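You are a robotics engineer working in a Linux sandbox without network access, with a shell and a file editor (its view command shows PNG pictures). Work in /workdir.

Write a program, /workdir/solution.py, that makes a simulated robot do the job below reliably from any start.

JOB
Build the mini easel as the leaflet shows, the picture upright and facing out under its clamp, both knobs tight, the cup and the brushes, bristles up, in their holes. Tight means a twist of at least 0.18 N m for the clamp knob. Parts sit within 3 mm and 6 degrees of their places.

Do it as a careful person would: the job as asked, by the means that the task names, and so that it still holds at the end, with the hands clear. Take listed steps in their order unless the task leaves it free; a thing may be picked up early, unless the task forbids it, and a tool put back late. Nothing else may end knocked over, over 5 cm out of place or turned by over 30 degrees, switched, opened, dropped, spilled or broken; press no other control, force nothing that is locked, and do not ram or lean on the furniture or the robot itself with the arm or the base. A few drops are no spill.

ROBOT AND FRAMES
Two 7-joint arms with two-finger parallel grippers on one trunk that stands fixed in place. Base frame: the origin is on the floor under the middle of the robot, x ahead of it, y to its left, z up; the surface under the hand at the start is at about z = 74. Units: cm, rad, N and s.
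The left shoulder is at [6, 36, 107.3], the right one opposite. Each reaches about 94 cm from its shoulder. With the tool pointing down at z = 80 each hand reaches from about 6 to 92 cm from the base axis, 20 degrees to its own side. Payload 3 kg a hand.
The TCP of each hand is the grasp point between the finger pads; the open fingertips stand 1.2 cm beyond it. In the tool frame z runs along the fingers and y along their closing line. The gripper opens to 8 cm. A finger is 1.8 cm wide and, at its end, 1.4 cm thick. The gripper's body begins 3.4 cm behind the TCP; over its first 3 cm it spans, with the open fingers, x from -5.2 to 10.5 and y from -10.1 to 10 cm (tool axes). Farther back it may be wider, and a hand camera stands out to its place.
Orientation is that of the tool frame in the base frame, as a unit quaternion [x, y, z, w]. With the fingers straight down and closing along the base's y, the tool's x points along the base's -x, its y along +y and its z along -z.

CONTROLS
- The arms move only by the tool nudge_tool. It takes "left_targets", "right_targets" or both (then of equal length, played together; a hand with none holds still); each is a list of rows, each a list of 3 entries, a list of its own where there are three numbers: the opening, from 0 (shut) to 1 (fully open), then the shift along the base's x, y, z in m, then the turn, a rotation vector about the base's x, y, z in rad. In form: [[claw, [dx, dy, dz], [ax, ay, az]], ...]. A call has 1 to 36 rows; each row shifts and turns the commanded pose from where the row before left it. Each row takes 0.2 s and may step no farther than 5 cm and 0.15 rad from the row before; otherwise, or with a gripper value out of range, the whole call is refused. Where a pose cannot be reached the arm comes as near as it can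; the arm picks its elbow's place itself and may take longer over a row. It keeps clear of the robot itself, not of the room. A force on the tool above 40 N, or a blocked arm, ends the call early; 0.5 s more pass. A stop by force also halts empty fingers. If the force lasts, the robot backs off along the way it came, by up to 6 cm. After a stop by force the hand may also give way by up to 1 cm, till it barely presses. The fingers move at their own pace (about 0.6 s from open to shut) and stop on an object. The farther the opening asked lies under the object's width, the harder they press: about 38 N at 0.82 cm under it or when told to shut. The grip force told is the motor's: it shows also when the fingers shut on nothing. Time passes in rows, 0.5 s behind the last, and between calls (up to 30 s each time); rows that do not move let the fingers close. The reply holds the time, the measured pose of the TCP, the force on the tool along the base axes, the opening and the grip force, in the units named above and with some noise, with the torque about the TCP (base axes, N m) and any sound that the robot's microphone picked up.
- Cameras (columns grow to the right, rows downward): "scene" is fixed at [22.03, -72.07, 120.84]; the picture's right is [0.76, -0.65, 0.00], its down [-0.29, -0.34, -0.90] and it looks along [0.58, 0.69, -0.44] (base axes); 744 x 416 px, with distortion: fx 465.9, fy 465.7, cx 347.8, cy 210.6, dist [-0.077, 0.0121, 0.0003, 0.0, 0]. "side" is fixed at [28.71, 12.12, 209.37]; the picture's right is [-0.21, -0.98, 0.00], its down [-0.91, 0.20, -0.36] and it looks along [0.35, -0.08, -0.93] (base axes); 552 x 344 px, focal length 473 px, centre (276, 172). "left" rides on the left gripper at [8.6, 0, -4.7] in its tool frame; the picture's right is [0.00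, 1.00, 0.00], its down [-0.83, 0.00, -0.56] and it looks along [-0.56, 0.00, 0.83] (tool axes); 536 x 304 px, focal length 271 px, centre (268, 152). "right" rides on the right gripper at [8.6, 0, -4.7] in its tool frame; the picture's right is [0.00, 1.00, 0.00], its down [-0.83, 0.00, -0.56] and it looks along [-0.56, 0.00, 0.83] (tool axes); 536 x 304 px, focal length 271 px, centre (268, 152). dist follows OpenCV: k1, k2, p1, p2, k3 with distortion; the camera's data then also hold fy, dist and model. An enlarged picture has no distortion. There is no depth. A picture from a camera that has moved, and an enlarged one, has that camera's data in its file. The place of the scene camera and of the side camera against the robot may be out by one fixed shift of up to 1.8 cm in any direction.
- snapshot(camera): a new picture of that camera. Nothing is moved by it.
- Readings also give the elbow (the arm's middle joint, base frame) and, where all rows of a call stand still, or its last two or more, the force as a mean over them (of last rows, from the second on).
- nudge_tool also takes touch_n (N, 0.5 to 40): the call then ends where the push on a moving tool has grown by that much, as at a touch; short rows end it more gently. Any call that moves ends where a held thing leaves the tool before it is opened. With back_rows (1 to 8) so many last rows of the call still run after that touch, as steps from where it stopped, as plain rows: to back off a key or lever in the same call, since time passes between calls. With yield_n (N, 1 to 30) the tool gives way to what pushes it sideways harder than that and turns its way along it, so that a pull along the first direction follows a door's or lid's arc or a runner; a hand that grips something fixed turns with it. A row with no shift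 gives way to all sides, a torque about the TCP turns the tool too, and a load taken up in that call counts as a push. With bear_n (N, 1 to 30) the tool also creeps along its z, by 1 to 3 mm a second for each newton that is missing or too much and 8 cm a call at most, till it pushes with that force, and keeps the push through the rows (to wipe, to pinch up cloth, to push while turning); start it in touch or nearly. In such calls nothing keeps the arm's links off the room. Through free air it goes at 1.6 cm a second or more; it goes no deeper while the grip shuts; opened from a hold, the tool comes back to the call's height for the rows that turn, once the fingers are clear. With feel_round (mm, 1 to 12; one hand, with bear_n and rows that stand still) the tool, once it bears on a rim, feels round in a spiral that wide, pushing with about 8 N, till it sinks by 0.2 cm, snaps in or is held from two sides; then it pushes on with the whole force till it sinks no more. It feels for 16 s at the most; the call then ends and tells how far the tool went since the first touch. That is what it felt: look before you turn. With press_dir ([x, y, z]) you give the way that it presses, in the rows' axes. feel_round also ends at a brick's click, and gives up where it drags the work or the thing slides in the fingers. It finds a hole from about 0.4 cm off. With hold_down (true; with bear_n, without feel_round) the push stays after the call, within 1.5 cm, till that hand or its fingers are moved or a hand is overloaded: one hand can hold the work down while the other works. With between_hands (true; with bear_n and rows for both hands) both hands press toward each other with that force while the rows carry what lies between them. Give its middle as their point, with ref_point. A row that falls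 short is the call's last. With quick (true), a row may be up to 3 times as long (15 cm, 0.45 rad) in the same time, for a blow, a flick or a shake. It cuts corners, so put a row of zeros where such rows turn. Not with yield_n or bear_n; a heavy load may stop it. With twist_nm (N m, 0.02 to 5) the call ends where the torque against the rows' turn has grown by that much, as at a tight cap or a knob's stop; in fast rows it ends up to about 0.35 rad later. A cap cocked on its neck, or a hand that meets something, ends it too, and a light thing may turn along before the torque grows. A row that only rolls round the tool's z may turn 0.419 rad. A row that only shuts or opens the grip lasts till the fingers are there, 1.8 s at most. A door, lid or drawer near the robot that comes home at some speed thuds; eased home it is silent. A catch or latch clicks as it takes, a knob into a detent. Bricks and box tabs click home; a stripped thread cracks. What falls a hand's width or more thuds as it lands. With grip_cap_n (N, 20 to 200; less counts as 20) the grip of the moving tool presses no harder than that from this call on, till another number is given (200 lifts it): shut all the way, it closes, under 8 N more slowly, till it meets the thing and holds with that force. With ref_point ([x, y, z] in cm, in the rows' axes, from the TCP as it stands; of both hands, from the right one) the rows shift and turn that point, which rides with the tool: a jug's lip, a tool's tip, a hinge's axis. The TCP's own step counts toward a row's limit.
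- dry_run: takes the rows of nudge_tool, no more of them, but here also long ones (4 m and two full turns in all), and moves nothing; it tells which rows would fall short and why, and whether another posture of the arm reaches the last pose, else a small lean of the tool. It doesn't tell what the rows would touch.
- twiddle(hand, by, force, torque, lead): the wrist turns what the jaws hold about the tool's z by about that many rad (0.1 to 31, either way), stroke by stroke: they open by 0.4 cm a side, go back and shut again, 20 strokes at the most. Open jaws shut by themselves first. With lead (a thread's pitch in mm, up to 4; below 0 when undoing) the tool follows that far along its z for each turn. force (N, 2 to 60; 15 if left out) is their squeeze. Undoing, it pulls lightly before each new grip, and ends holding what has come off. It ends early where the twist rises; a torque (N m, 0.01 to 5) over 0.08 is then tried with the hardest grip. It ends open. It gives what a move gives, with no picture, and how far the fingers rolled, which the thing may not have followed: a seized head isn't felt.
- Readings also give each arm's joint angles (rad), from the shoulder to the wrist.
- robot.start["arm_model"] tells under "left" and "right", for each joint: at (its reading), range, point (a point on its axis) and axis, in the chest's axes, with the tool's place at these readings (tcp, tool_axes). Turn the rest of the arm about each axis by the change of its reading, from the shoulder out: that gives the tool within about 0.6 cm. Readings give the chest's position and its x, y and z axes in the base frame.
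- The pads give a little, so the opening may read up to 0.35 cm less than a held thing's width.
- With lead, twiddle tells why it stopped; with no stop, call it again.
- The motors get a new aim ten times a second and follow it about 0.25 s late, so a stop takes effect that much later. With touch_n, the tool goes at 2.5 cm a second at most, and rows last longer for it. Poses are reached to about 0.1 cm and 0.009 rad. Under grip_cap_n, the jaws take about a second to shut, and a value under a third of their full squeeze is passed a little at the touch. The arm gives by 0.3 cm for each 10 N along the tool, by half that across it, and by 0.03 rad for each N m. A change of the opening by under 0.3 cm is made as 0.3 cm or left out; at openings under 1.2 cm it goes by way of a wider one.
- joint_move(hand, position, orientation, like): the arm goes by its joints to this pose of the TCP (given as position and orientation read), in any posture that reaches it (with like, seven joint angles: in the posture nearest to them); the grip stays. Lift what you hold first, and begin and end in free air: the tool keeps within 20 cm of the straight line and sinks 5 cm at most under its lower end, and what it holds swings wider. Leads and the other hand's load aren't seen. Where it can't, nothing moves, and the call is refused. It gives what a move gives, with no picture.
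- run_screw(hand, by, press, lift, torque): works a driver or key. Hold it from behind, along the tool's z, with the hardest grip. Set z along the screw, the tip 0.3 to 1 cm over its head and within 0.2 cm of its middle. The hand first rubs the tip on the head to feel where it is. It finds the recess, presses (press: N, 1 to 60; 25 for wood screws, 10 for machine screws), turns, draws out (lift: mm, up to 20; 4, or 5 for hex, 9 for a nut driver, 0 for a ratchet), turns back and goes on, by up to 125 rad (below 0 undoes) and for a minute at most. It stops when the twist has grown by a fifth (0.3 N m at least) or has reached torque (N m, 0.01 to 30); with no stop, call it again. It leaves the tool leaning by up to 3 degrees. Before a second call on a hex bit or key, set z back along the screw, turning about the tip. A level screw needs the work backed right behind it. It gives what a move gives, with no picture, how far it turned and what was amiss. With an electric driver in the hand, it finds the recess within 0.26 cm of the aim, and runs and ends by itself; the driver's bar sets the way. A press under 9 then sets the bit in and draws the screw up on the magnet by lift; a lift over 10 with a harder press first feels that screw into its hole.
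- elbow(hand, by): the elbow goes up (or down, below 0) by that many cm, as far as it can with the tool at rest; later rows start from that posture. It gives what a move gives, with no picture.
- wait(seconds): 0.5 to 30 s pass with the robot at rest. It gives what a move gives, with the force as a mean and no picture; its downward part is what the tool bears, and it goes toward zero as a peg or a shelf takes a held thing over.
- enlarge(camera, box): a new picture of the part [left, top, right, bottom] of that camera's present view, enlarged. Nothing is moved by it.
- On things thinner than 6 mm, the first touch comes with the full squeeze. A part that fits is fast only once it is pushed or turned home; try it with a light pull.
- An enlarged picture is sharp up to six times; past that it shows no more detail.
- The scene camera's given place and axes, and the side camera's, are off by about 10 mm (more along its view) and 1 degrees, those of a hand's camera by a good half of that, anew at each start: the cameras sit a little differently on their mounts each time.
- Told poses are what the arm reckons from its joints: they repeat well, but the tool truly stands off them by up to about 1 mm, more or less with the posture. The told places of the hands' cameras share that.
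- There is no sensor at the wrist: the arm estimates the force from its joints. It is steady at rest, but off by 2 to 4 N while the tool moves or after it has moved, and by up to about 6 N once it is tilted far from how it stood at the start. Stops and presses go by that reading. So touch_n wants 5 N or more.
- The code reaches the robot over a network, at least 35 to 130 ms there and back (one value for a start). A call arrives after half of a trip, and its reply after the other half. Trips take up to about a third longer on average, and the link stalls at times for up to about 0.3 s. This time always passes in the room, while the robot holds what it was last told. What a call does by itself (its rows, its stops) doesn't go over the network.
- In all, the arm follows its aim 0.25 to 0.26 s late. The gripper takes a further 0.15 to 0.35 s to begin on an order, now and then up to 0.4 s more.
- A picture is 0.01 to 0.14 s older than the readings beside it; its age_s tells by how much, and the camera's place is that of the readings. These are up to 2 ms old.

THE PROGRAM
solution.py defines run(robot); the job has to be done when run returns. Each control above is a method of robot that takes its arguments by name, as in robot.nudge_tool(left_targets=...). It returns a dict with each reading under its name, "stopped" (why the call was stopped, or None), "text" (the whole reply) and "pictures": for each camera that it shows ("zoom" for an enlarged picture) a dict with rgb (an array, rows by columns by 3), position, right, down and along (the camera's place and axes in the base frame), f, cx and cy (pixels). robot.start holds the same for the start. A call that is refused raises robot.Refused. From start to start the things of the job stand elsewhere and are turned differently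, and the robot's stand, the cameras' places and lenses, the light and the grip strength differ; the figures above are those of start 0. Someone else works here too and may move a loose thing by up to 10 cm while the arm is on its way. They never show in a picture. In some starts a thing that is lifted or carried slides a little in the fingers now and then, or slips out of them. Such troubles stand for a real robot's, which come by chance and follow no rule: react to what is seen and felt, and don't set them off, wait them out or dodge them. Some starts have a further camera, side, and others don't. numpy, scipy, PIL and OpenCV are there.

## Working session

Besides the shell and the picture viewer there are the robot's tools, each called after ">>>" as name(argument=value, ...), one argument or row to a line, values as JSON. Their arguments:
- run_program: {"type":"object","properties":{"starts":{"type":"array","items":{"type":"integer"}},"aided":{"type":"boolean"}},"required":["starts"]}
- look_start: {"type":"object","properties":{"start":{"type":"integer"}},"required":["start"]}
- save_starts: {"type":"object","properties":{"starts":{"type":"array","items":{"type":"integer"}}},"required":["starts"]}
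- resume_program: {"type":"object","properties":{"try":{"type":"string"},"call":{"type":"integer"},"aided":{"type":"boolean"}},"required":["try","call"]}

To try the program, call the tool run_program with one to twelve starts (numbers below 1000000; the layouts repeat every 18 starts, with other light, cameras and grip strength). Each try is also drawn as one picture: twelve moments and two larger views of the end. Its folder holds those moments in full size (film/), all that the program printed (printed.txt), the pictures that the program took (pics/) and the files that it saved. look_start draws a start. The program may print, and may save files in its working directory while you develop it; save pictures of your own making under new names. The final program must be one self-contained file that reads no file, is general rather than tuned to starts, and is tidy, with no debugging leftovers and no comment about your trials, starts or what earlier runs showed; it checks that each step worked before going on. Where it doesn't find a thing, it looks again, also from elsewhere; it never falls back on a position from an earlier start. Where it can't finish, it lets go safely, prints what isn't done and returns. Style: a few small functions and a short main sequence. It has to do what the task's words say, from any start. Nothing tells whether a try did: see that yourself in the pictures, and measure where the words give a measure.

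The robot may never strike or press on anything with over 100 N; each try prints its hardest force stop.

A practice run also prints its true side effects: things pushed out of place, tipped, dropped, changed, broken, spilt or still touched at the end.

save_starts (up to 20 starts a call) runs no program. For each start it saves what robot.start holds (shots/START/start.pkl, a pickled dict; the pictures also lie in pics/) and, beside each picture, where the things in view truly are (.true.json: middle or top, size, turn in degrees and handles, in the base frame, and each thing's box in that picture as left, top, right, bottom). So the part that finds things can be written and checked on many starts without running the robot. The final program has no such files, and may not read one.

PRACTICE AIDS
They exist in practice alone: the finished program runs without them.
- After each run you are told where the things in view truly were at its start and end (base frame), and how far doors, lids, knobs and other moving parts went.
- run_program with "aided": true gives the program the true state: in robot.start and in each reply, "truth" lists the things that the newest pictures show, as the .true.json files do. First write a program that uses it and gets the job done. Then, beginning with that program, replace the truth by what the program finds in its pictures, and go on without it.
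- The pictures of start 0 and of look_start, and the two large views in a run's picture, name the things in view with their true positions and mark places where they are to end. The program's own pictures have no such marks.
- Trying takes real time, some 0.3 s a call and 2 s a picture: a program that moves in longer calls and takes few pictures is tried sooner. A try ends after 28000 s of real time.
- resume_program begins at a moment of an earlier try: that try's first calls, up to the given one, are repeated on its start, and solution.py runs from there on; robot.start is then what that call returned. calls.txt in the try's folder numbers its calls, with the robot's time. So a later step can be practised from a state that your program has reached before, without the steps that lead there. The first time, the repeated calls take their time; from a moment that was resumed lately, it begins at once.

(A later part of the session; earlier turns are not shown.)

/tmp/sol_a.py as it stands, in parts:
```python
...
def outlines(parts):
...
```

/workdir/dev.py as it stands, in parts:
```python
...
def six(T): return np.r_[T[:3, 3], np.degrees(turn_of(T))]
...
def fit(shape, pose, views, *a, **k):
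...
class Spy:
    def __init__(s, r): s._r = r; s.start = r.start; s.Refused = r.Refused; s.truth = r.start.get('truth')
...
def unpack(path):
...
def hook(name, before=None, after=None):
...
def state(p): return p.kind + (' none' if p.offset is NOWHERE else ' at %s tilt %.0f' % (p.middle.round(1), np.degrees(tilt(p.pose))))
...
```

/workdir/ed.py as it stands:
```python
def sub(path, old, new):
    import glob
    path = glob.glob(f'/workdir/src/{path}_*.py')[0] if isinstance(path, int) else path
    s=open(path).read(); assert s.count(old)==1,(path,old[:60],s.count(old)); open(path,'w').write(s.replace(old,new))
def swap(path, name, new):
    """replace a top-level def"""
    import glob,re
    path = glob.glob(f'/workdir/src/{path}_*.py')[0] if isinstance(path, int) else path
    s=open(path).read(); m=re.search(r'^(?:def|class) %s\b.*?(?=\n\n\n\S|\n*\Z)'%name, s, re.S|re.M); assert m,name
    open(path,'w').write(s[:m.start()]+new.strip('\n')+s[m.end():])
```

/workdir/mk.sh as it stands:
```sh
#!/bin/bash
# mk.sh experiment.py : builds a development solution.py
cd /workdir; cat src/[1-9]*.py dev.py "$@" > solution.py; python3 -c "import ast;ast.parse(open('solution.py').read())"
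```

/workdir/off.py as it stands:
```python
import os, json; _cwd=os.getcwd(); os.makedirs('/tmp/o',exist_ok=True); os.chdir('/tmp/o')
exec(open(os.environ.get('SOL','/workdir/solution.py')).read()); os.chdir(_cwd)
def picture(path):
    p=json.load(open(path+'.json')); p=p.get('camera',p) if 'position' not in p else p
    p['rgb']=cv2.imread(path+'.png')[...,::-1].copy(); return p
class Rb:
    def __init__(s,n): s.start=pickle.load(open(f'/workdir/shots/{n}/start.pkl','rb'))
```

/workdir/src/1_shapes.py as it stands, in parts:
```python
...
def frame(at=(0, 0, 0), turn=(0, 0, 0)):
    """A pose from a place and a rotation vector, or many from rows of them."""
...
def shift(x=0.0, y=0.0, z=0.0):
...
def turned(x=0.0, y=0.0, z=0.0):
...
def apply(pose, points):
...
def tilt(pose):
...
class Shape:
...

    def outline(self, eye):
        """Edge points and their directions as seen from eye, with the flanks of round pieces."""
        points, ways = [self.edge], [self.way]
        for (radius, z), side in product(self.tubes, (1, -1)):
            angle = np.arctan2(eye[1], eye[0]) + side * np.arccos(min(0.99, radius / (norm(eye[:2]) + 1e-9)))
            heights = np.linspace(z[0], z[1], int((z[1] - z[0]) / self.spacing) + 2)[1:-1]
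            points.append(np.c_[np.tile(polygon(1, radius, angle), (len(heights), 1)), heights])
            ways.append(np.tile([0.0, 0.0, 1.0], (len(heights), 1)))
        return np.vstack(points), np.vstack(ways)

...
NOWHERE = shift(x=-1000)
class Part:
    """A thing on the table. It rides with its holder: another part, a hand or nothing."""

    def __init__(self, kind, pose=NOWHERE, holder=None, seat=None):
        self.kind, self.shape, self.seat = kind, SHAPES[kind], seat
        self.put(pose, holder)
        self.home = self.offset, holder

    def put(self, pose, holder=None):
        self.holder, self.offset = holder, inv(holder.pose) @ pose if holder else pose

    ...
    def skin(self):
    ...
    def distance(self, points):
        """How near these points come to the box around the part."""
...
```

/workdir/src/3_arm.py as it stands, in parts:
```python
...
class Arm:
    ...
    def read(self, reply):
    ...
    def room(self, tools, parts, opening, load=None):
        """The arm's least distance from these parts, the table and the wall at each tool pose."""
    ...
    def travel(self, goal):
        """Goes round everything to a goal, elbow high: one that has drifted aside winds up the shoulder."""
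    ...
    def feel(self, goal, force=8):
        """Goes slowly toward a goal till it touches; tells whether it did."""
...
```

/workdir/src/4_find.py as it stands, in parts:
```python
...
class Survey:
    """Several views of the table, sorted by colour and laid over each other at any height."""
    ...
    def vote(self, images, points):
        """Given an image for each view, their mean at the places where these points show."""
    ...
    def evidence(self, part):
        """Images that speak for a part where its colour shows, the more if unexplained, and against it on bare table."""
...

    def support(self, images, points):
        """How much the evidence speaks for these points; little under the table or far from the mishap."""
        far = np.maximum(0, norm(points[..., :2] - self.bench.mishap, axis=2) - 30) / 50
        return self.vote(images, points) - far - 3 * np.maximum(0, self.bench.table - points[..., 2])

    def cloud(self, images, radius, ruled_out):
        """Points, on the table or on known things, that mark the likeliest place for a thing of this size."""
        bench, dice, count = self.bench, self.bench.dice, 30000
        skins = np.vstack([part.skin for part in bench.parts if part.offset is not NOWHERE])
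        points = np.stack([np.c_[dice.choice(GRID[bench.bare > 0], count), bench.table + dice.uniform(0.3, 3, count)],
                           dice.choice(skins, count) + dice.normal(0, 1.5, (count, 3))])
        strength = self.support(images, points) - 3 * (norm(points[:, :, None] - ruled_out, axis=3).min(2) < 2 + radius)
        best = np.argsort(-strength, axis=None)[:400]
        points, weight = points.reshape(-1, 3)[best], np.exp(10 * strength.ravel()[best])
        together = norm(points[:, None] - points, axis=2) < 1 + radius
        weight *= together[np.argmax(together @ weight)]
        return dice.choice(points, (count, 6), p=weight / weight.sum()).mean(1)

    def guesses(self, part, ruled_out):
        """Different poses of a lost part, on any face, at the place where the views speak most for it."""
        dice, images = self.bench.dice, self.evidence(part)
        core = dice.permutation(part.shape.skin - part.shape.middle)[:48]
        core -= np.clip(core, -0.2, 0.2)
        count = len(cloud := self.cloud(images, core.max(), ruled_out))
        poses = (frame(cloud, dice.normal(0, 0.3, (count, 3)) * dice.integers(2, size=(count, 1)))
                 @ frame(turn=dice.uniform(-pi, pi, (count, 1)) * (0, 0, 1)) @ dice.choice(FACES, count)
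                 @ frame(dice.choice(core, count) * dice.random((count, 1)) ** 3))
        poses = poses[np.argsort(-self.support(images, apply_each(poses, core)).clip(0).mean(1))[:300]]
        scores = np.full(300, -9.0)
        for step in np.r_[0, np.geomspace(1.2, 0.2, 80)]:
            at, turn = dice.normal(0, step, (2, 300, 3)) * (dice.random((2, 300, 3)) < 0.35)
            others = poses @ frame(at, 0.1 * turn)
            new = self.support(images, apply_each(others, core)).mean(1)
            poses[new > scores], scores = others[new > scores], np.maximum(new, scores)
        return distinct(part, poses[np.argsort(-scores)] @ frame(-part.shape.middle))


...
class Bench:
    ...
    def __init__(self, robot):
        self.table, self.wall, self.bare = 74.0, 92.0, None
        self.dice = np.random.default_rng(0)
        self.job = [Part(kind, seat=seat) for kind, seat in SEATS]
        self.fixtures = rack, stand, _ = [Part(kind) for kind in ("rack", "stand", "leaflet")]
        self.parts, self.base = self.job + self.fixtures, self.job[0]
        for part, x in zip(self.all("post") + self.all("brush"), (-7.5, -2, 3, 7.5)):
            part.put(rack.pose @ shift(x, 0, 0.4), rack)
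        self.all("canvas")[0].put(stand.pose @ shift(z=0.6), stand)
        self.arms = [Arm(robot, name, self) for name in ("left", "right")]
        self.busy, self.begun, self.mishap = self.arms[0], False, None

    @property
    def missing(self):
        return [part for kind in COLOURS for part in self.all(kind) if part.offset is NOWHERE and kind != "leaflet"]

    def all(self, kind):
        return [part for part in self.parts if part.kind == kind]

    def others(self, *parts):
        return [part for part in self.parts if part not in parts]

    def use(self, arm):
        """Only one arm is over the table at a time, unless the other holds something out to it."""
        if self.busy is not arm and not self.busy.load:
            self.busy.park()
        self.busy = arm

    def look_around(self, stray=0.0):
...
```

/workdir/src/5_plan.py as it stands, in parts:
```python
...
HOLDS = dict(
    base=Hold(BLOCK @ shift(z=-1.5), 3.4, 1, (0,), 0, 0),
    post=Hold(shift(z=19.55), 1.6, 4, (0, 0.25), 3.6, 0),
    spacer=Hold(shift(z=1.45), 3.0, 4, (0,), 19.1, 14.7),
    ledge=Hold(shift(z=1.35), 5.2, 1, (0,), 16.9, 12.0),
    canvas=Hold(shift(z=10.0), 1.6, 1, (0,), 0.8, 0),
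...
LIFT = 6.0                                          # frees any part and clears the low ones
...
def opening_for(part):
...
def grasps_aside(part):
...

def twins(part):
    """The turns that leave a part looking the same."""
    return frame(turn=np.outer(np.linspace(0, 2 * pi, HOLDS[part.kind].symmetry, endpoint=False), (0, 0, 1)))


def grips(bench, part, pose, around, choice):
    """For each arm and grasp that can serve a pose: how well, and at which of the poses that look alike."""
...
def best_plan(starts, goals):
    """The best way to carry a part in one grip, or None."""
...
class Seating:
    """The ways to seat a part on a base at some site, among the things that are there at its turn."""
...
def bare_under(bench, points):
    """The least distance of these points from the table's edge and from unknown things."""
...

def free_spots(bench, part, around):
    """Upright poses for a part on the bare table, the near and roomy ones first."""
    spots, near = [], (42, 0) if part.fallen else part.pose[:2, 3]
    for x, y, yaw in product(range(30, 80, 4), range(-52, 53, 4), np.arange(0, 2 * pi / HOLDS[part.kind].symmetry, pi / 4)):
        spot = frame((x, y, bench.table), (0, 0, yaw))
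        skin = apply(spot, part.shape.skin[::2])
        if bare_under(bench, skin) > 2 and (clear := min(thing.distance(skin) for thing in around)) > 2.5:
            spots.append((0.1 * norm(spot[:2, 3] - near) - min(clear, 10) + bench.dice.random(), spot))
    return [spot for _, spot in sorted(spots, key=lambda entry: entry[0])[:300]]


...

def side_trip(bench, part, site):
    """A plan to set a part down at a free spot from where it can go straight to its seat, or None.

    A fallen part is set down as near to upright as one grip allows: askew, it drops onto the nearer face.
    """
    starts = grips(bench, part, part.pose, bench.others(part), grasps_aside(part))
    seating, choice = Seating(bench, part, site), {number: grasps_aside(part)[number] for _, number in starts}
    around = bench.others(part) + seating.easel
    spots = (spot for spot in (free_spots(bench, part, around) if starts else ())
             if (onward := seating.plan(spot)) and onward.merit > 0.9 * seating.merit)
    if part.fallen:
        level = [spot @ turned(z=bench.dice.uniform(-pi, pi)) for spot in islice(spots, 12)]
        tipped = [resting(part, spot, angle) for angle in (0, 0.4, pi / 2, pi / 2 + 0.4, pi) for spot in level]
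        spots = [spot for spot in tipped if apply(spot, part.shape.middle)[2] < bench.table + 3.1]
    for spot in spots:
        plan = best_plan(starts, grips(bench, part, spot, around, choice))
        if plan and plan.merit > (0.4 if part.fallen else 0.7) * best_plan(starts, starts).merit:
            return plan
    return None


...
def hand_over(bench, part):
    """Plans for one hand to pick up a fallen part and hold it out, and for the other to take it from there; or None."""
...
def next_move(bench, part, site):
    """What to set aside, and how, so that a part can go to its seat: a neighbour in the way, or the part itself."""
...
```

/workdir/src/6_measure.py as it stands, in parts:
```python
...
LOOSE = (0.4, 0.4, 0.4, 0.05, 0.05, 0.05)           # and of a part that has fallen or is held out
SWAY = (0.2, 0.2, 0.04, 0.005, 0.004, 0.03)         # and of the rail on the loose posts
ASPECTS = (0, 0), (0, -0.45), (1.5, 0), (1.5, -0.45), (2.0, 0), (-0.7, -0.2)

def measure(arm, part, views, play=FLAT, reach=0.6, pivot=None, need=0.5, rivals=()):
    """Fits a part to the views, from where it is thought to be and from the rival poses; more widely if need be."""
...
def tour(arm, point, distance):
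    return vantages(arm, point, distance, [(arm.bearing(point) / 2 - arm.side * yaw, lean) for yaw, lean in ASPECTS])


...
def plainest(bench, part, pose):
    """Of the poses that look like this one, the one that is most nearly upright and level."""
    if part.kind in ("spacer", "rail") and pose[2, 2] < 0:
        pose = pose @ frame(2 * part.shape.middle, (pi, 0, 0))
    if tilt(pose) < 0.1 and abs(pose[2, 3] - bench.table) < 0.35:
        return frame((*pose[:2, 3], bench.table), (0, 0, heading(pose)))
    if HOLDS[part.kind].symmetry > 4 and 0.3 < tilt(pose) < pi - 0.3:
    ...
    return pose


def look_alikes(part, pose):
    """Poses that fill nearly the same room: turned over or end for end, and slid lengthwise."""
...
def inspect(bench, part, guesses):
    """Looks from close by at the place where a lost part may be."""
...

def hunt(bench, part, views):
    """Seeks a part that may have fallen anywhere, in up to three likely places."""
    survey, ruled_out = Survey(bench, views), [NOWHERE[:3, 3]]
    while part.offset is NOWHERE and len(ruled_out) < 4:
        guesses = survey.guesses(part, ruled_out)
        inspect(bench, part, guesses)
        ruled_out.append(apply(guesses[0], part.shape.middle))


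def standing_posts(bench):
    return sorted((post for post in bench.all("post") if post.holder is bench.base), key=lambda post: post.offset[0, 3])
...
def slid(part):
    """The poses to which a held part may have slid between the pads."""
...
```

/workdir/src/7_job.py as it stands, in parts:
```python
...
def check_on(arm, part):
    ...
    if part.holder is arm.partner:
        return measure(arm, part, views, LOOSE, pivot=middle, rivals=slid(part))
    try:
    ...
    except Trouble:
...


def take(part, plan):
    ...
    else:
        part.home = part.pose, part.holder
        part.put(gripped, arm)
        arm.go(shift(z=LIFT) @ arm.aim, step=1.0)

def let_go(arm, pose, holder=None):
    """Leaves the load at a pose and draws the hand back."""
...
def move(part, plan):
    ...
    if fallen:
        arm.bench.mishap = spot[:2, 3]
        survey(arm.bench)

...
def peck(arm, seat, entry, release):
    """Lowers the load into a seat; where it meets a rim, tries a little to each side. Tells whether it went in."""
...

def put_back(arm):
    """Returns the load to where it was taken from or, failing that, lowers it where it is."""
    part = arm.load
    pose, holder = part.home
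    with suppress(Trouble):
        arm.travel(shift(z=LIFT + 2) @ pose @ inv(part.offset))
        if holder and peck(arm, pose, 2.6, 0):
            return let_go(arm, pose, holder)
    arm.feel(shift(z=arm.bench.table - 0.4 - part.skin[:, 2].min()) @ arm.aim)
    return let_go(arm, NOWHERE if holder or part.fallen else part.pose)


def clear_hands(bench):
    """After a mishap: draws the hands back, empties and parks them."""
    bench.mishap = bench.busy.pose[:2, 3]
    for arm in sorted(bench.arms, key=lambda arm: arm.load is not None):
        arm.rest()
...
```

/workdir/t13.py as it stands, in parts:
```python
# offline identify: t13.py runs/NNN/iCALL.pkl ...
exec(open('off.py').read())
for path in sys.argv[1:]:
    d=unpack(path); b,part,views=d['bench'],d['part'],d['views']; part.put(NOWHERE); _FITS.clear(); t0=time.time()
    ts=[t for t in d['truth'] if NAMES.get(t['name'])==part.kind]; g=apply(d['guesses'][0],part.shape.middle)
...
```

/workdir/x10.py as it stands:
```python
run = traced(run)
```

View /workdir/view/a.png

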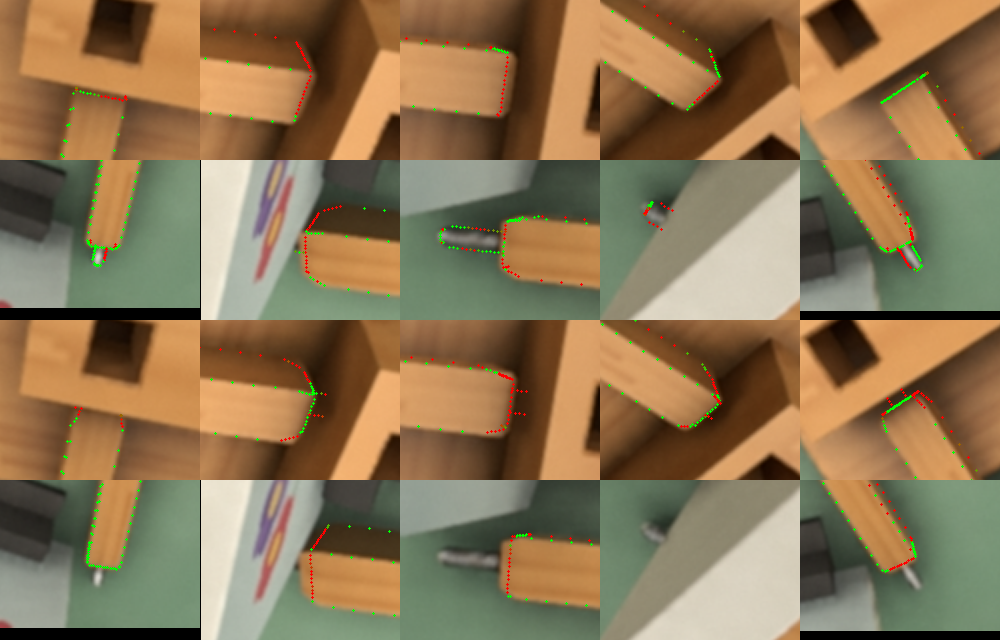

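```bash
cd /workdir && python3 - <<'E'
from ed import *
sub(1,'''    def outline(self, eye):''','''    @property
    def core(self):
        """Points a little under the skin."""
        return self.skin - np.clip(self.skin - self.middle, -0.3, 0.3)

    def holds(self, points):
        return np.any([(points @ normals.T < offsets).all(1) for normals, offsets in self.solids], axis=0)

    def outline(self, eye):''')
sub(1,'''        self.put(pose, holder)
        self.home = self.offset, holder

    def put(self, pose, holder=None):
''','''        self.holder, self.offset, self.last = None, pose, pose
        self.home = pose, None

    def put(self, pose, holder=None):
        """Notes where the part is now; one that is lost remembers where it last was."""
        if self.offset is not NOWHERE:
            self.last = self.pose
''')
sub(1,"def __init__(self, kind, pose=NOWHERE, holder=None, seat=None):","def __init__(self, kind, pose=NOWHERE, seat=None):")
sub(4,'''    def support(self, images, points):
        """How much the evidence speaks for these points; little under the table or far from the mishap."""
        far = np.maximum(0, norm(points[..., :2] - self.bench.mishap, axis=2) - 30) / 50
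        return self.vote(images, points) - far - 3 * np.maximum(0, self.bench.table - points[..., 2])
''','''    def support(self, images, points):
        """How much the evidence speaks for these points; little under the table."""
        return self.vote(images, points) - 3 * np.maximum(0, self.bench.table - points[..., 2])
''')
sub(4,'''    def cloud(self, images, radius, ruled_out):
        """Points, on the table or on known things, that mark the likeliest place for a thing of this size."""
        bench, dice, count = self.bench, self.bench.dice, 30000
''','''    def cloud(self, images, part, ruled_out):
        """Points, on the table or on known things, that mark the likeliest place for a lost part."""
        bench, dice, count, radius = self.bench, self.bench.dice, 30000, np.ptp(part.shape.bounds, axis=1).max() / 2
''')
sub(4,'''        strength = self.support(images, points) - 3 * (norm(points[:, :, None] - ruled_out, axis=3).min(2) < 2 + radius)
''','''        strength = (self.support(images, points) - np.maximum(0, norm(points - part.last[:3, 3], axis=2) - 40) / 50
                    - 3 * (norm(points[:, :, None] - ruled_out, axis=3).min(2) < 2 + radius))
''')
sub(4,'''        core = dice.permutation(part.shape.skin - part.shape.middle)[:48]
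        core -= np.clip(core, -0.2, 0.2)
        count = len(cloud := self.cloud(images, core.max(), ruled_out))
''','''        core = dice.permutation(part.shape.core - part.shape.middle)[:48]
        count = len(cloud := self.cloud(images, part, ruled_out))
''')
sub(4,"self.busy, self.begun, self.mishap = self.arms[0], False, None","self.busy, self.begun = self.arms[0], False")
sub(7,"        arm.bench.mishap = spot[:2, 3]\n","")
sub(7,"    bench.mishap = bench.busy.pose[:2, 3]\n","")
sub(6,"ASPECTS = (0, 0), (0, -0.45), (1.5, 0), (1.5, -0.45), (2.0, 0), (-0.7, -0.2)","ASPECTS = (0, 0), (0, -0.45), (1.5, 0), (1.5, -0.45), (2.0, 0), (-0.7, -0.2), (0.7, 0), (-0.7, 0.25), (0.9, 0.3), (0, 0.3)")
sub(6,"for yaw, lean in ASPECTS])","for yaw, lean in ASPECTS])[:6]")
swap(6,'identify','''def buried(bench, part, pose):
    """The share of a part that would lie inside other things. Upright, it may stand in or around another kind."""
    core = apply(pose, part.shape.core)
    return np.any([other.shape.holds(apply(inv(other.pose), core)) & (other.kind == part.kind or tilt(pose) > 0.3)
                   for other in bench.others(part)], axis=0).mean()


def identify(bench, part, guesses, views):
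    """Puts a lost part at the pose near these guesses whose edges show best, if they show well enough."""
    around, fits = outlines(bench.others(part)), []
    for _ in range(3):
        for guess in guesses:
            pose, match = fit(part.shape, guess, views, np.multiply(LOOSE, 3), 1.0, guess @ frame(part.shape.middle), around)
            fits.append((pose, match * (1 - 2 * buried(bench, part, pose))))
        pose, match = max(fits, key=lambda entry: (entry[1] - 0.3).sum())
        guesses = look_alikes(part, pose)
    if match.sum() > 0.52 * (len(match) + 0.1 * len(part.shape.edge) * len(views)):
        part.put(plainest(bench, part, pose))''')
swap(6,'hunt','''def hunt(bench, part, views):
    """Seeks a lost part where it was, came from or belongs if its colour shows there, then in other likely places."""
    survey, ruled_out = Survey(bench, views), [NOWHERE[:3, 3]]
    for pose in (part.last, part.home[0], bench.base.pose @ part.seat):
        if part.offset is NOWHERE and survey.support(survey.evidence(part), apply(pose, part.shape.core)[None]).mean() > 0.25:
            inspect(bench, part, [pose])
    while part.offset is NOWHERE and len(ruled_out) < 4:
        guesses = survey.guesses(part, ruled_out)
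        inspect(bench, part, guesses)
        ruled_out.append(apply(guesses[0], part.shape.middle))''')
sub('t13.py',"part.put(NOWHERE);","[setattr(p,'last',p.pose) for p in b.parts]; part.put(NOWHERE); M=[]; hook('look_alikes',lambda *a: M.append(sys._getframe(2).f_locals.get('match')) );")
sub('t13.py',",*best,",",'match %.2f seen %.2f crit %.2f'%((m:=next(x for x in M[::-1] if x is not None)).mean(),len(m)/len(part.shape.edge)/len(views),m.sum()/(len(m)+0.1*len(part.shape.edge)*len(views))),")
E
grep -n "Part(" src/*.py | cut -c1-160; ./mk.sh x0.py; export OMP_NUM_THREADS=1
(python3 t13.py runs/042_start14/i{372,395,748,902,1083,1367,1583,1750,1343,1059}.pkl runs/042_start8/i{327,426,553,697,597}.pkl > /tmp/a.txt 2>&1 &  python3 t13.py runs/042_start3/i{374,659,1004,1102}.pkl runs/042_start15/i{623,647,915,930,1026,1344,1364,1388,331,469}.pkl > /tmp/b.txt 2>&1; wait); cat /tmp/a.txt /tmp/b.txt
```

```text
src/3_arm.py:36:        self.aim, self.claw, self.hand = self.pose, 1.0, Part("hand", self.pose, self)
src/4_find.py:207:        self.job = [Part(kind, seat=seat) for kind, seat in SEATS]
src/4_find.py:208:        self.fixtures = rack, stand, _ = [Part(kind) for kind in ("rack", "stand", "leaflet")]
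src/5_plan.py:97:        self.bench, self.part, self.easel = bench, part, [Part(p.kind, site @ p.seat) for p in bench.job[:turn]]
start14/i372.pkl cup 6 views; guess off 0.4 -> off 0.06 tilt 0 true tilt 0 match 0.94 seen 1.28 crit 0.87 24 fits 4s
start14/i395.pkl post 5 views; guess off 2.1 -> off 0.14 tilt 104 true tilt 104 match 0.74 seen 0.66 crit 0.64 50 fits 9s
start14/i748.pkl post 5 views; guess off 1.6 -> off 0.16 tilt 95 true tilt 95 match 0.70 seen 0.65 crit 0.60 50 fits 8s
start14/i902.pkl post 1 views; guess off 0.6 -> off 0.59 tilt 90 true tilt 90 match 0.94 seen 0.72 crit 0.82 50 fits 2s
start14/i1083.pkl post 6 views; guess off 1.9 -> none true tilt 11 match -0.05 seen 0.23 crit -0.03 50 fits 9s
start14/i1367.pkl post 6 views; guess off 2.0 -> none true tilt 11 match -0.03 seen 0.21 crit -0.02 50 fits 9s
start14/i1583.pkl spacer 6 views; guess off 0.6 -> off 0.17 tilt 90 true tilt 90 match 0.77 seen 0.68 crit 0.67 19 fits 4s
start14/i1750.pkl spacer 6 views; guess off 0.5 -> off 0.09 tilt 0 true tilt 0 match 0.74 seen 0.64 crit 0.64 29 fits 6s
start14/i1343.pkl post 6 views; guess off 21.1 -> none true tilt 11 match 0.19 seen 0.69 crit 0.16 50 fits 10s
start14/i1059.pkl post 6 views; guess off 21.5 -> none true tilt 11 match 0.10 seen 0.34 crit 0.07 50 fits 10s
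start8/i327.pkl post 2 views; guess off 2.0 -> off 0.13 tilt 94 true tilt 94 match 0.79 seen 0.75 crit 0.70 50 fits 4s
start8/i426.pkl post 6 views; guess off 1.8 -> off 0.14 tilt 90 true tilt 90 match 0.75 seen 0.63 crit 0.65 29 fits 6s
start8/i553.pkl post 6 views; guess off 1.9 -> off 0.16 tilt 90 true tilt 90 match 0.82 seen 0.63 crit 0.71 31 fits 6s
start8/i697.pkl post 6 views; guess off 1.9 -> off 0.15 tilt 90 true tilt 90 match 0.81 seen 0.63 crit 0.70 50 fits 10s
start8/i597.pkl post 6 views; guess off 14.6 -> none true tilt 90 match 0.18 seen 0.60 crit 0.16 31 fits 6s
start3/i374.pkl spacer 6 views; guess off 0.4 -> off 0.07 tilt 0 true tilt 0 match 0.79 seen 0.68 crit 0.69 26 fits 6s
start3/i659.pkl rail 6 views; guess off 0.6 -> off 0.07 tilt 0 true tilt 0 match 0.90 seen 0.64 crit 0.78 70 fits 13s
start3/i1004.pkl knob 6 views; guess off 0.4 -> off 0.08 tilt 180 true tilt 180 match 0.88 seen 0.81 crit 0.78 37 fits 6s
start3/i1102.pkl knob 6 views; guess off 0.5 -> off 0.09 tilt 90 true tilt 90 match 0.83 seen 0.70 crit 0.72 28 fits 5s
start15/i623.pkl spacer 6 views; guess off 9.6 -> none true tilt 0 match 0.30 seen 0.18 crit 0.20 42 fits 7s
start15/i647.pkl spacer 6 views; guess off 0.2 -> off 0.12 tilt 10 true tilt 10 match 0.83 seen 0.42 crit 0.67 42 fits 8s
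start15/i915.pkl ledge 5 views; guess off 1.8 -> none true tilt 10 match 0.53 seen 0.54 crit 0.45 70 fits 13s
start15/i930.pkl ledge 3 views; guess off 2.8 -> none true tilt 10 match 0.52 seen 0.44 crit 0.42 70 fits 7s
start15/i1026.pkl ledge 5 views; guess off 1.8 -> off 0.13 tilt 9 true tilt 10 match 0.90 seen 0.50 crit 0.75 70 fits 13s
start15/i1344.pkl knob 6 views; guess off 0.8 -> off 0.19 tilt 0 true tilt 0 match 0.92 seen 0.53 crit 0.77 21 fits 3s
start15/i1364.pkl knob 5 views; guess off 33.1 -> none true tilt 0 match 0.43 seen 0.66 crit 0.37 38 fits 5s
start15/i1388.pkl knob 6 views; guess off 33.5 -> none true tilt 0 match 0.00 seen 0.00 crit 0.00 42 fits 6s
start15/i331.pkl post 6 views; guess off 0.8 -> off 0.15 tilt 90 true tilt 90 match 0.85 seen 0.68 crit 0.74 50 fits 10s
start15/i469.pkl post 2 views; guess off 1.8 -> off 0.38 tilt 94 true tilt 94 match 0.83 seen 0.70 crit 0.72 50 fits 3s
```

```bash
cd /workdir && python3 - <<'E'
from ed import *
sub(3,'''        self.aim, self.claw, self.hand = self.pose, 1.0, Part("hand", self.pose, self)
''','''        self.aim, self.claw, self.hand = self.pose, 1.0, Part("hand")
        self.hand.put(self.pose, self)
''')
E
./mk.sh x0.py; cat > /tmp/t.py <<'E'
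exec(open('off.py').read())
d=unpack('runs/042_start8/i697.pkl'); b,part,views=d['bench'],d['part'],d['views']
for p in b.parts+[a.hand for a in b.arms]: p.last=p.pose
part.put(NOWHERE); identify(b,part,d['guesses'],views); print(state(part))
g=grips(b,part,part.pose,b.others(part),grasps_aside(part)); print(len(g),sorted([round(p.merit,2) for p in g.values()])[-8:])
t0=time.time(); print(hand_over(b,part) is not None, time.time()-t0)
for p in sorted(g.values(),key=lambda p:-p.merit)[:5]: print(p.arm.name,six(inv(part.pose)@p.start@p.grasp),(p.start@p.grasp)[:3,2],p.arm.room([p.start@p.grasp],b.others(part),opening_for(part)))
E
python3 /tmp/t.py; grep -n "Part(" dev.py x1*.py | head
```

```text
post at [57.7 15.7 75.9] tilt 90
15 [np.float64(0.1), np.float64(0.1), np.float64(0.12), np.float64(0.12), np.float64(0.12), np.float64(0.14), np.float64(0.14), np.float64(0.14)]
False 0.8622376918792725
left [  0.     1.24  17.34  82.32  82.32 -59.81] [-0.24  0.19 -0.95] [0.37]
right [  0.     1.24  17.34  82.32  82.32 -59.81] [-0.24  0.19 -0.95] [0.37]
right [  0.     1.24  17.34  82.32 -82.32  59.81] [-0.24  0.19 -0.95] [0.37]
right [  0.     1.28  17.14  75.86 -75.86  64.79] [-0.13  0.09 -0.99] [0.34]
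left [  0.     1.28  17.14  75.86  75.86 -64.79] [-0.13  0.09 -0.99] [0.34]
```

```bash
cd /workdir && cat >> /tmp/t.py <<'E'
t0=time.time(); m=next_move(b,part,b.base.pose); print(m and (m[0].kind,m[1].merit,six(m[1].goal)),time.time()-t0)
if m:
    part.put(m[1].goal); h=hand_over(b,part); print(h and [p.merit for p in h])
E
python3 /tmp/t.py | tail -2
```

```text
('post', np.float64(0.22454266035783285), array([ 48.54,  28.58,  74.8 ,  30.65, -86.16,  30.65])) 2.2216484546661377
[np.float64(0.9975376681190276), np.float64(0.9969615505820648)]
```

```bash
cd /workdir && python3 - <<'E'
from ed import *
swap(5,'free_spots','''def leeway(bench, part, pose, around):
    """How far a part at some pose would be from the table's edge and from all other things."""
    skin = apply(pose, part.shape.skin[::2])
    return min(bare_under(bench, skin) + 0.5, *(thing.distance(skin) for thing in around))


def free_spots(bench, part, around):
    """Upright poses for a part on the bare table, the near and roomy ones first."""
    spots, near = [], (46, 0) if part.fallen else part.pose[:2, 3]
    for x, y, yaw in product(range(30, 80, 4), range(-52, 53, 4), np.arange(0, 2 * pi / HOLDS[part.kind].symmetry, pi / 4)):
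        spot = frame((x, y, bench.table), (0, 0, yaw))
        if (clear := leeway(bench, part, spot, around)) > 2.5:
            spots.append((0.1 * norm(spot[:2, 3] - near) - min(clear, 10) + bench.dice.random(), spot))
    return [spot for _, spot in sorted(spots, key=lambda entry: entry[0])[:300]]''')
swap(5,'resting','''def rests(bench, part, spots, around):
    """Low poses for a fallen part at some of these spots, the most upright first: askew, it drops onto the nearer face."""
    spots, poses = [spot @ turned(z=bench.dice.uniform(-pi, pi)) for spot in islice(spots, 16)], []
    for angle in (0, 0.4, pi / 2, pi / 2 + 0.4, pi):
        skin = apply(turned(y=angle), part.shape.skin)
        if np.ptp(skin[:, 2]) < 6.2:
            poses += [spot @ frame(-np.r_[skin.mean(0)[:2], skin[:, 2].min()], (0, angle, 0)) for spot in spots]
    return [pose for pose in poses if leeway(bench, part, pose, around) > 2]''')
swap(5,'side_trip','''def side_trip(bench, part, site):
    """A plan to set a part down at a free spot from where it can go straight to its seat, or None."""
    starts = grips(bench, part, part.pose, bench.others(part), grasps_aside(part))
    seating, choice = Seating(bench, part, site), {number: grasps_aside(part)[number] for _, number in starts}
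    around = bench.others(part) + seating.easel
    spots = (spot for spot in (free_spots(bench, part, around) if starts else ())
             if (onward := seating.plan(spot)) and onward.merit > 0.9 * seating.merit)
    for spot in rests(bench, part, spots, around) if part.fallen else spots:
        plan = best_plan(starts, grips(bench, part, spot, around, choice))
        if plan and plan.merit > (0.4 if part.fallen else 0.7) * best_plan(starts, starts).merit:
            return plan
    return None''')
swap(7,'put_back','''def put_back(arm):
    """Returns the load to where it stood or, failing that, lays it at a free spot or lowers it where it is."""
    bench, part = arm.bench, arm.load
    (home, holder), around = part.home, bench.others(part)
    for spot in [home, *rests(bench, part, free_spots(bench, part, around), around)]:
        if plan := grips(bench, part, spot, around, {0: (inv(part.offset), 0)}).get((arm, 0)):
            with suppress(Trouble):
                arm.travel(shift(z=LIFT + 2) @ plan.goal @ plan.grasp)
                if spot is not home or not holder:
                    break
                if peck(arm, plan.goal, 2.6, 0):
                    return let_go(arm, plan.goal, holder)
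    arm.feel(shift(z=bench.table - 0.4 - part.skin[:, 2].min()) @ arm.aim)
    return let_go(arm, NOWHERE if holder or part.fallen else part.pose)''')
sub(7,'''        part.home = part.pose, part.holder
''','''        part.home = part.home if part.fallen else (part.pose, part.holder)
''')
sub(7,"return measure(arm, part, views, LOOSE, pivot=middle, rivals=slid(part))","return measure(arm, part, views, LOOSE, pivot=middle, rivals=slid(part) + look_alikes(part, part.pose))")
E
./mk.sh x10.py; cat > /tmp/t.py <<'E'
exec(open('off.py').read())
d=unpack('runs/042_start8/i697.pkl'); b,part,views=d['bench'],d['part'],d['views']
for p in b.parts+[a.hand for a in b.arms]: p.last=p.pose
part.put(NOWHERE); identify(b,part,d['guesses'],views); print(state(part))
t0=time.time(); m=next_move(b,part,b.base.pose); print(m and (m[0].kind,m[1].merit,six(m[1].goal)),time.time()-t0)
print(len(look_alikes(part,part.pose)), [len(look_alikes(Part(k),np.eye(4))) for k in HOLDS])
E
python3 /tmp/t.py; cat t8.py | head -30
```

```text
post at [57.7 15.7 75.9] tilt 90
('post', np.float64(0.2374872106107367), array([ 60.63,  48.48,  74.8 ,  51.84,  78.75, -51.84])) 2.020023822784424
10 [20, 10, 6, 20, 20, 20, 20, 6, 6, 10]
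__name__='x'; exec(open('t6.py').read())
def found(n):
    d,b,views=load(n); f=pickle.load(open(f'/workdir/runs/found{n}.pkl','rb')); b.bare,b.wall=f['bare'],f['wall']
    for p,pose in zip(b.parts,f['poses']):
        if p.holder is None: p.put(pose)
    for k in ('spacer','knob'):
        a,c=b.all(k)
        if a.pose[1,3]<c.pose[1,3]: a.offset,c.offset=c.offset,a.offset
    return b
def ready(b,part,site,out):
    for _ in range(4):
        if plan:=Seating(b,part,site).plan(part.pose): return plan
        m=next_move(b,part,site)
        if not m: out.append('none:'+part.kind); return None
        mover,plan=m; out.append('%s>(%.0f,%.0f)%s'%(mover.kind,*plan.goal[:2,3],'' if mover is part else '*')); mover.put(plan.goal)
    raise Trouble('loop '+part.kind)
for n in map(int,sys.argv[1:]):
    b=found(n); t0=time.time(); site=choose_site(b); t1=time.time(); out=[]
    try:
        for p in b.job[1:]:
            if p.holder is None: ready(b,p,site,out)
        out.append('|')
        for p in b.job:
            plan=ready(b,p,site,out)
            if not plan: raise Trouble(p.kind)
            out.append('%s%s%.1f'%(p.kind[:2],plan.arm.name[0].upper(),plan.merit)); p.put(site@p.seat,b.base if p is not b.base else None)
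    except Trouble as t: out.append('FAIL '+str(t))
    print(n,'%.0f/%.0fs'%(t1-t0,time.time()-t1),site[:2,3],' '.join(out))
```

```bash
cd /workdir && python3 - <<'E'
from ed import *
swap(5,'twins','''def twins(part):
    """The turns that leave a part looking the same."""
    turns = frame(turn=np.outer(np.linspace(0, 2 * pi, HOLDS[part.kind].symmetry, endpoint=False), (0, 0, 1)))
    return np.concatenate([turns, turns @ frame(2 * part.shape.middle, (pi, 0, 0))]) if part.kind in ("spacer", "rail") else turns''')
sub(6,'''    if part.kind in ("spacer", "rail") and pose[2, 2] < 0:
        pose = pose @ frame(2 * part.shape.middle, (pi, 0, 0))
''','''    pose = min(pose @ twins(part), key=tilt)
''')
E
./mk.sh x10.py; export OMP_NUM_THREADS=1; (timeout 500 python3 t8.py 18 19 20 21 > /tmp/a.txt 2>&1 & timeout 500 python3 t8.py 22 23 24 25 > /tmp/b.txt 2>&1; wait); cat /tmp/a.txt /tmp/b.txt | cut -c1-250
```

```text
18 19/5s [58.  4.] spacer>(58,48) knob>(74,52) | baL0.6 poL0.9 poL0.9 spL0.6 spL0.7 leL0.7 caR0.5 clR0.6 raR0.5 knL0.8 knR0.6 cuL0.8 brL0.8 brL0.5
19 27/5s [58.  0.] spacer>(54,36) cup>(66,-52) | baR1.0 poL0.9 poL0.9 spL0.6 spL0.5 leL0.8 caR0.6 clR0.7 raL0.8 knL0.8 knR0.8 cuR0.8 brL0.8 brL0.4
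20 20/7s [58.  4.] cup>(42,52)* knob>(78,32) knob>(58,-40) | baL1.0 poL0.9 poL1.0 spL0.6 spL0.7 leL0.4 caR0.6 clL0.8 raL0.9 knL0.8 knR0.8 cuL0.7 brL0.9 brL0.5
21 22/4s [58. -8.] knob>(46,-52) | baL1.0 poL0.7 poL0.9 spR0.7 spR0.5 leL0.4 caR0.6 clR0.7 raR0.7 knR0.8 knR0.7 cuR0.8 brL0.9 brR0.6
22 24/8s [58. -4.] ledge>(54,48) knob>(58,-44) | baR0.7 poL0.9 poL1.0 spL0.4 spR0.7 leL0.8 caR0.6 clR0.7 raR0.8 knL0.7 knR0.8 cuR0.8 brL0.9 brR0.7
23 20/8s [54.  8.] spacer>(66,-36) cup>(54,-44)* knob>(46,-8) | baL1.0 poL0.8 poL1.0 spL0.6 spR0.7 leL0.8 caR0.6 clR0.7 raL0.9 knL0.7 knL0.8 cuR0.8 brL0.9 brL0.4
24 27/6s [58.  8.] spacer>(42,16) cup>(50,-36) | baL1.0 poL0.9 poL1.0 spL0.6 spR0.7 leL0.7 caR0.6 clL0.7 raL0.9 knL0.7 knL0.8 cuR0.7 brL0.9 brL0.6
25 26/5s [58.  0.] cup>(54,-48)* knob>(70,-52) | baR1.0 poL0.9 poL0.9 spL0.6 spR0.6 leL0.8 caR0.6 clR0.8 raL0.9 knL0.8 knR0.8 cuR0.8 brL0.8 brL0.4
```

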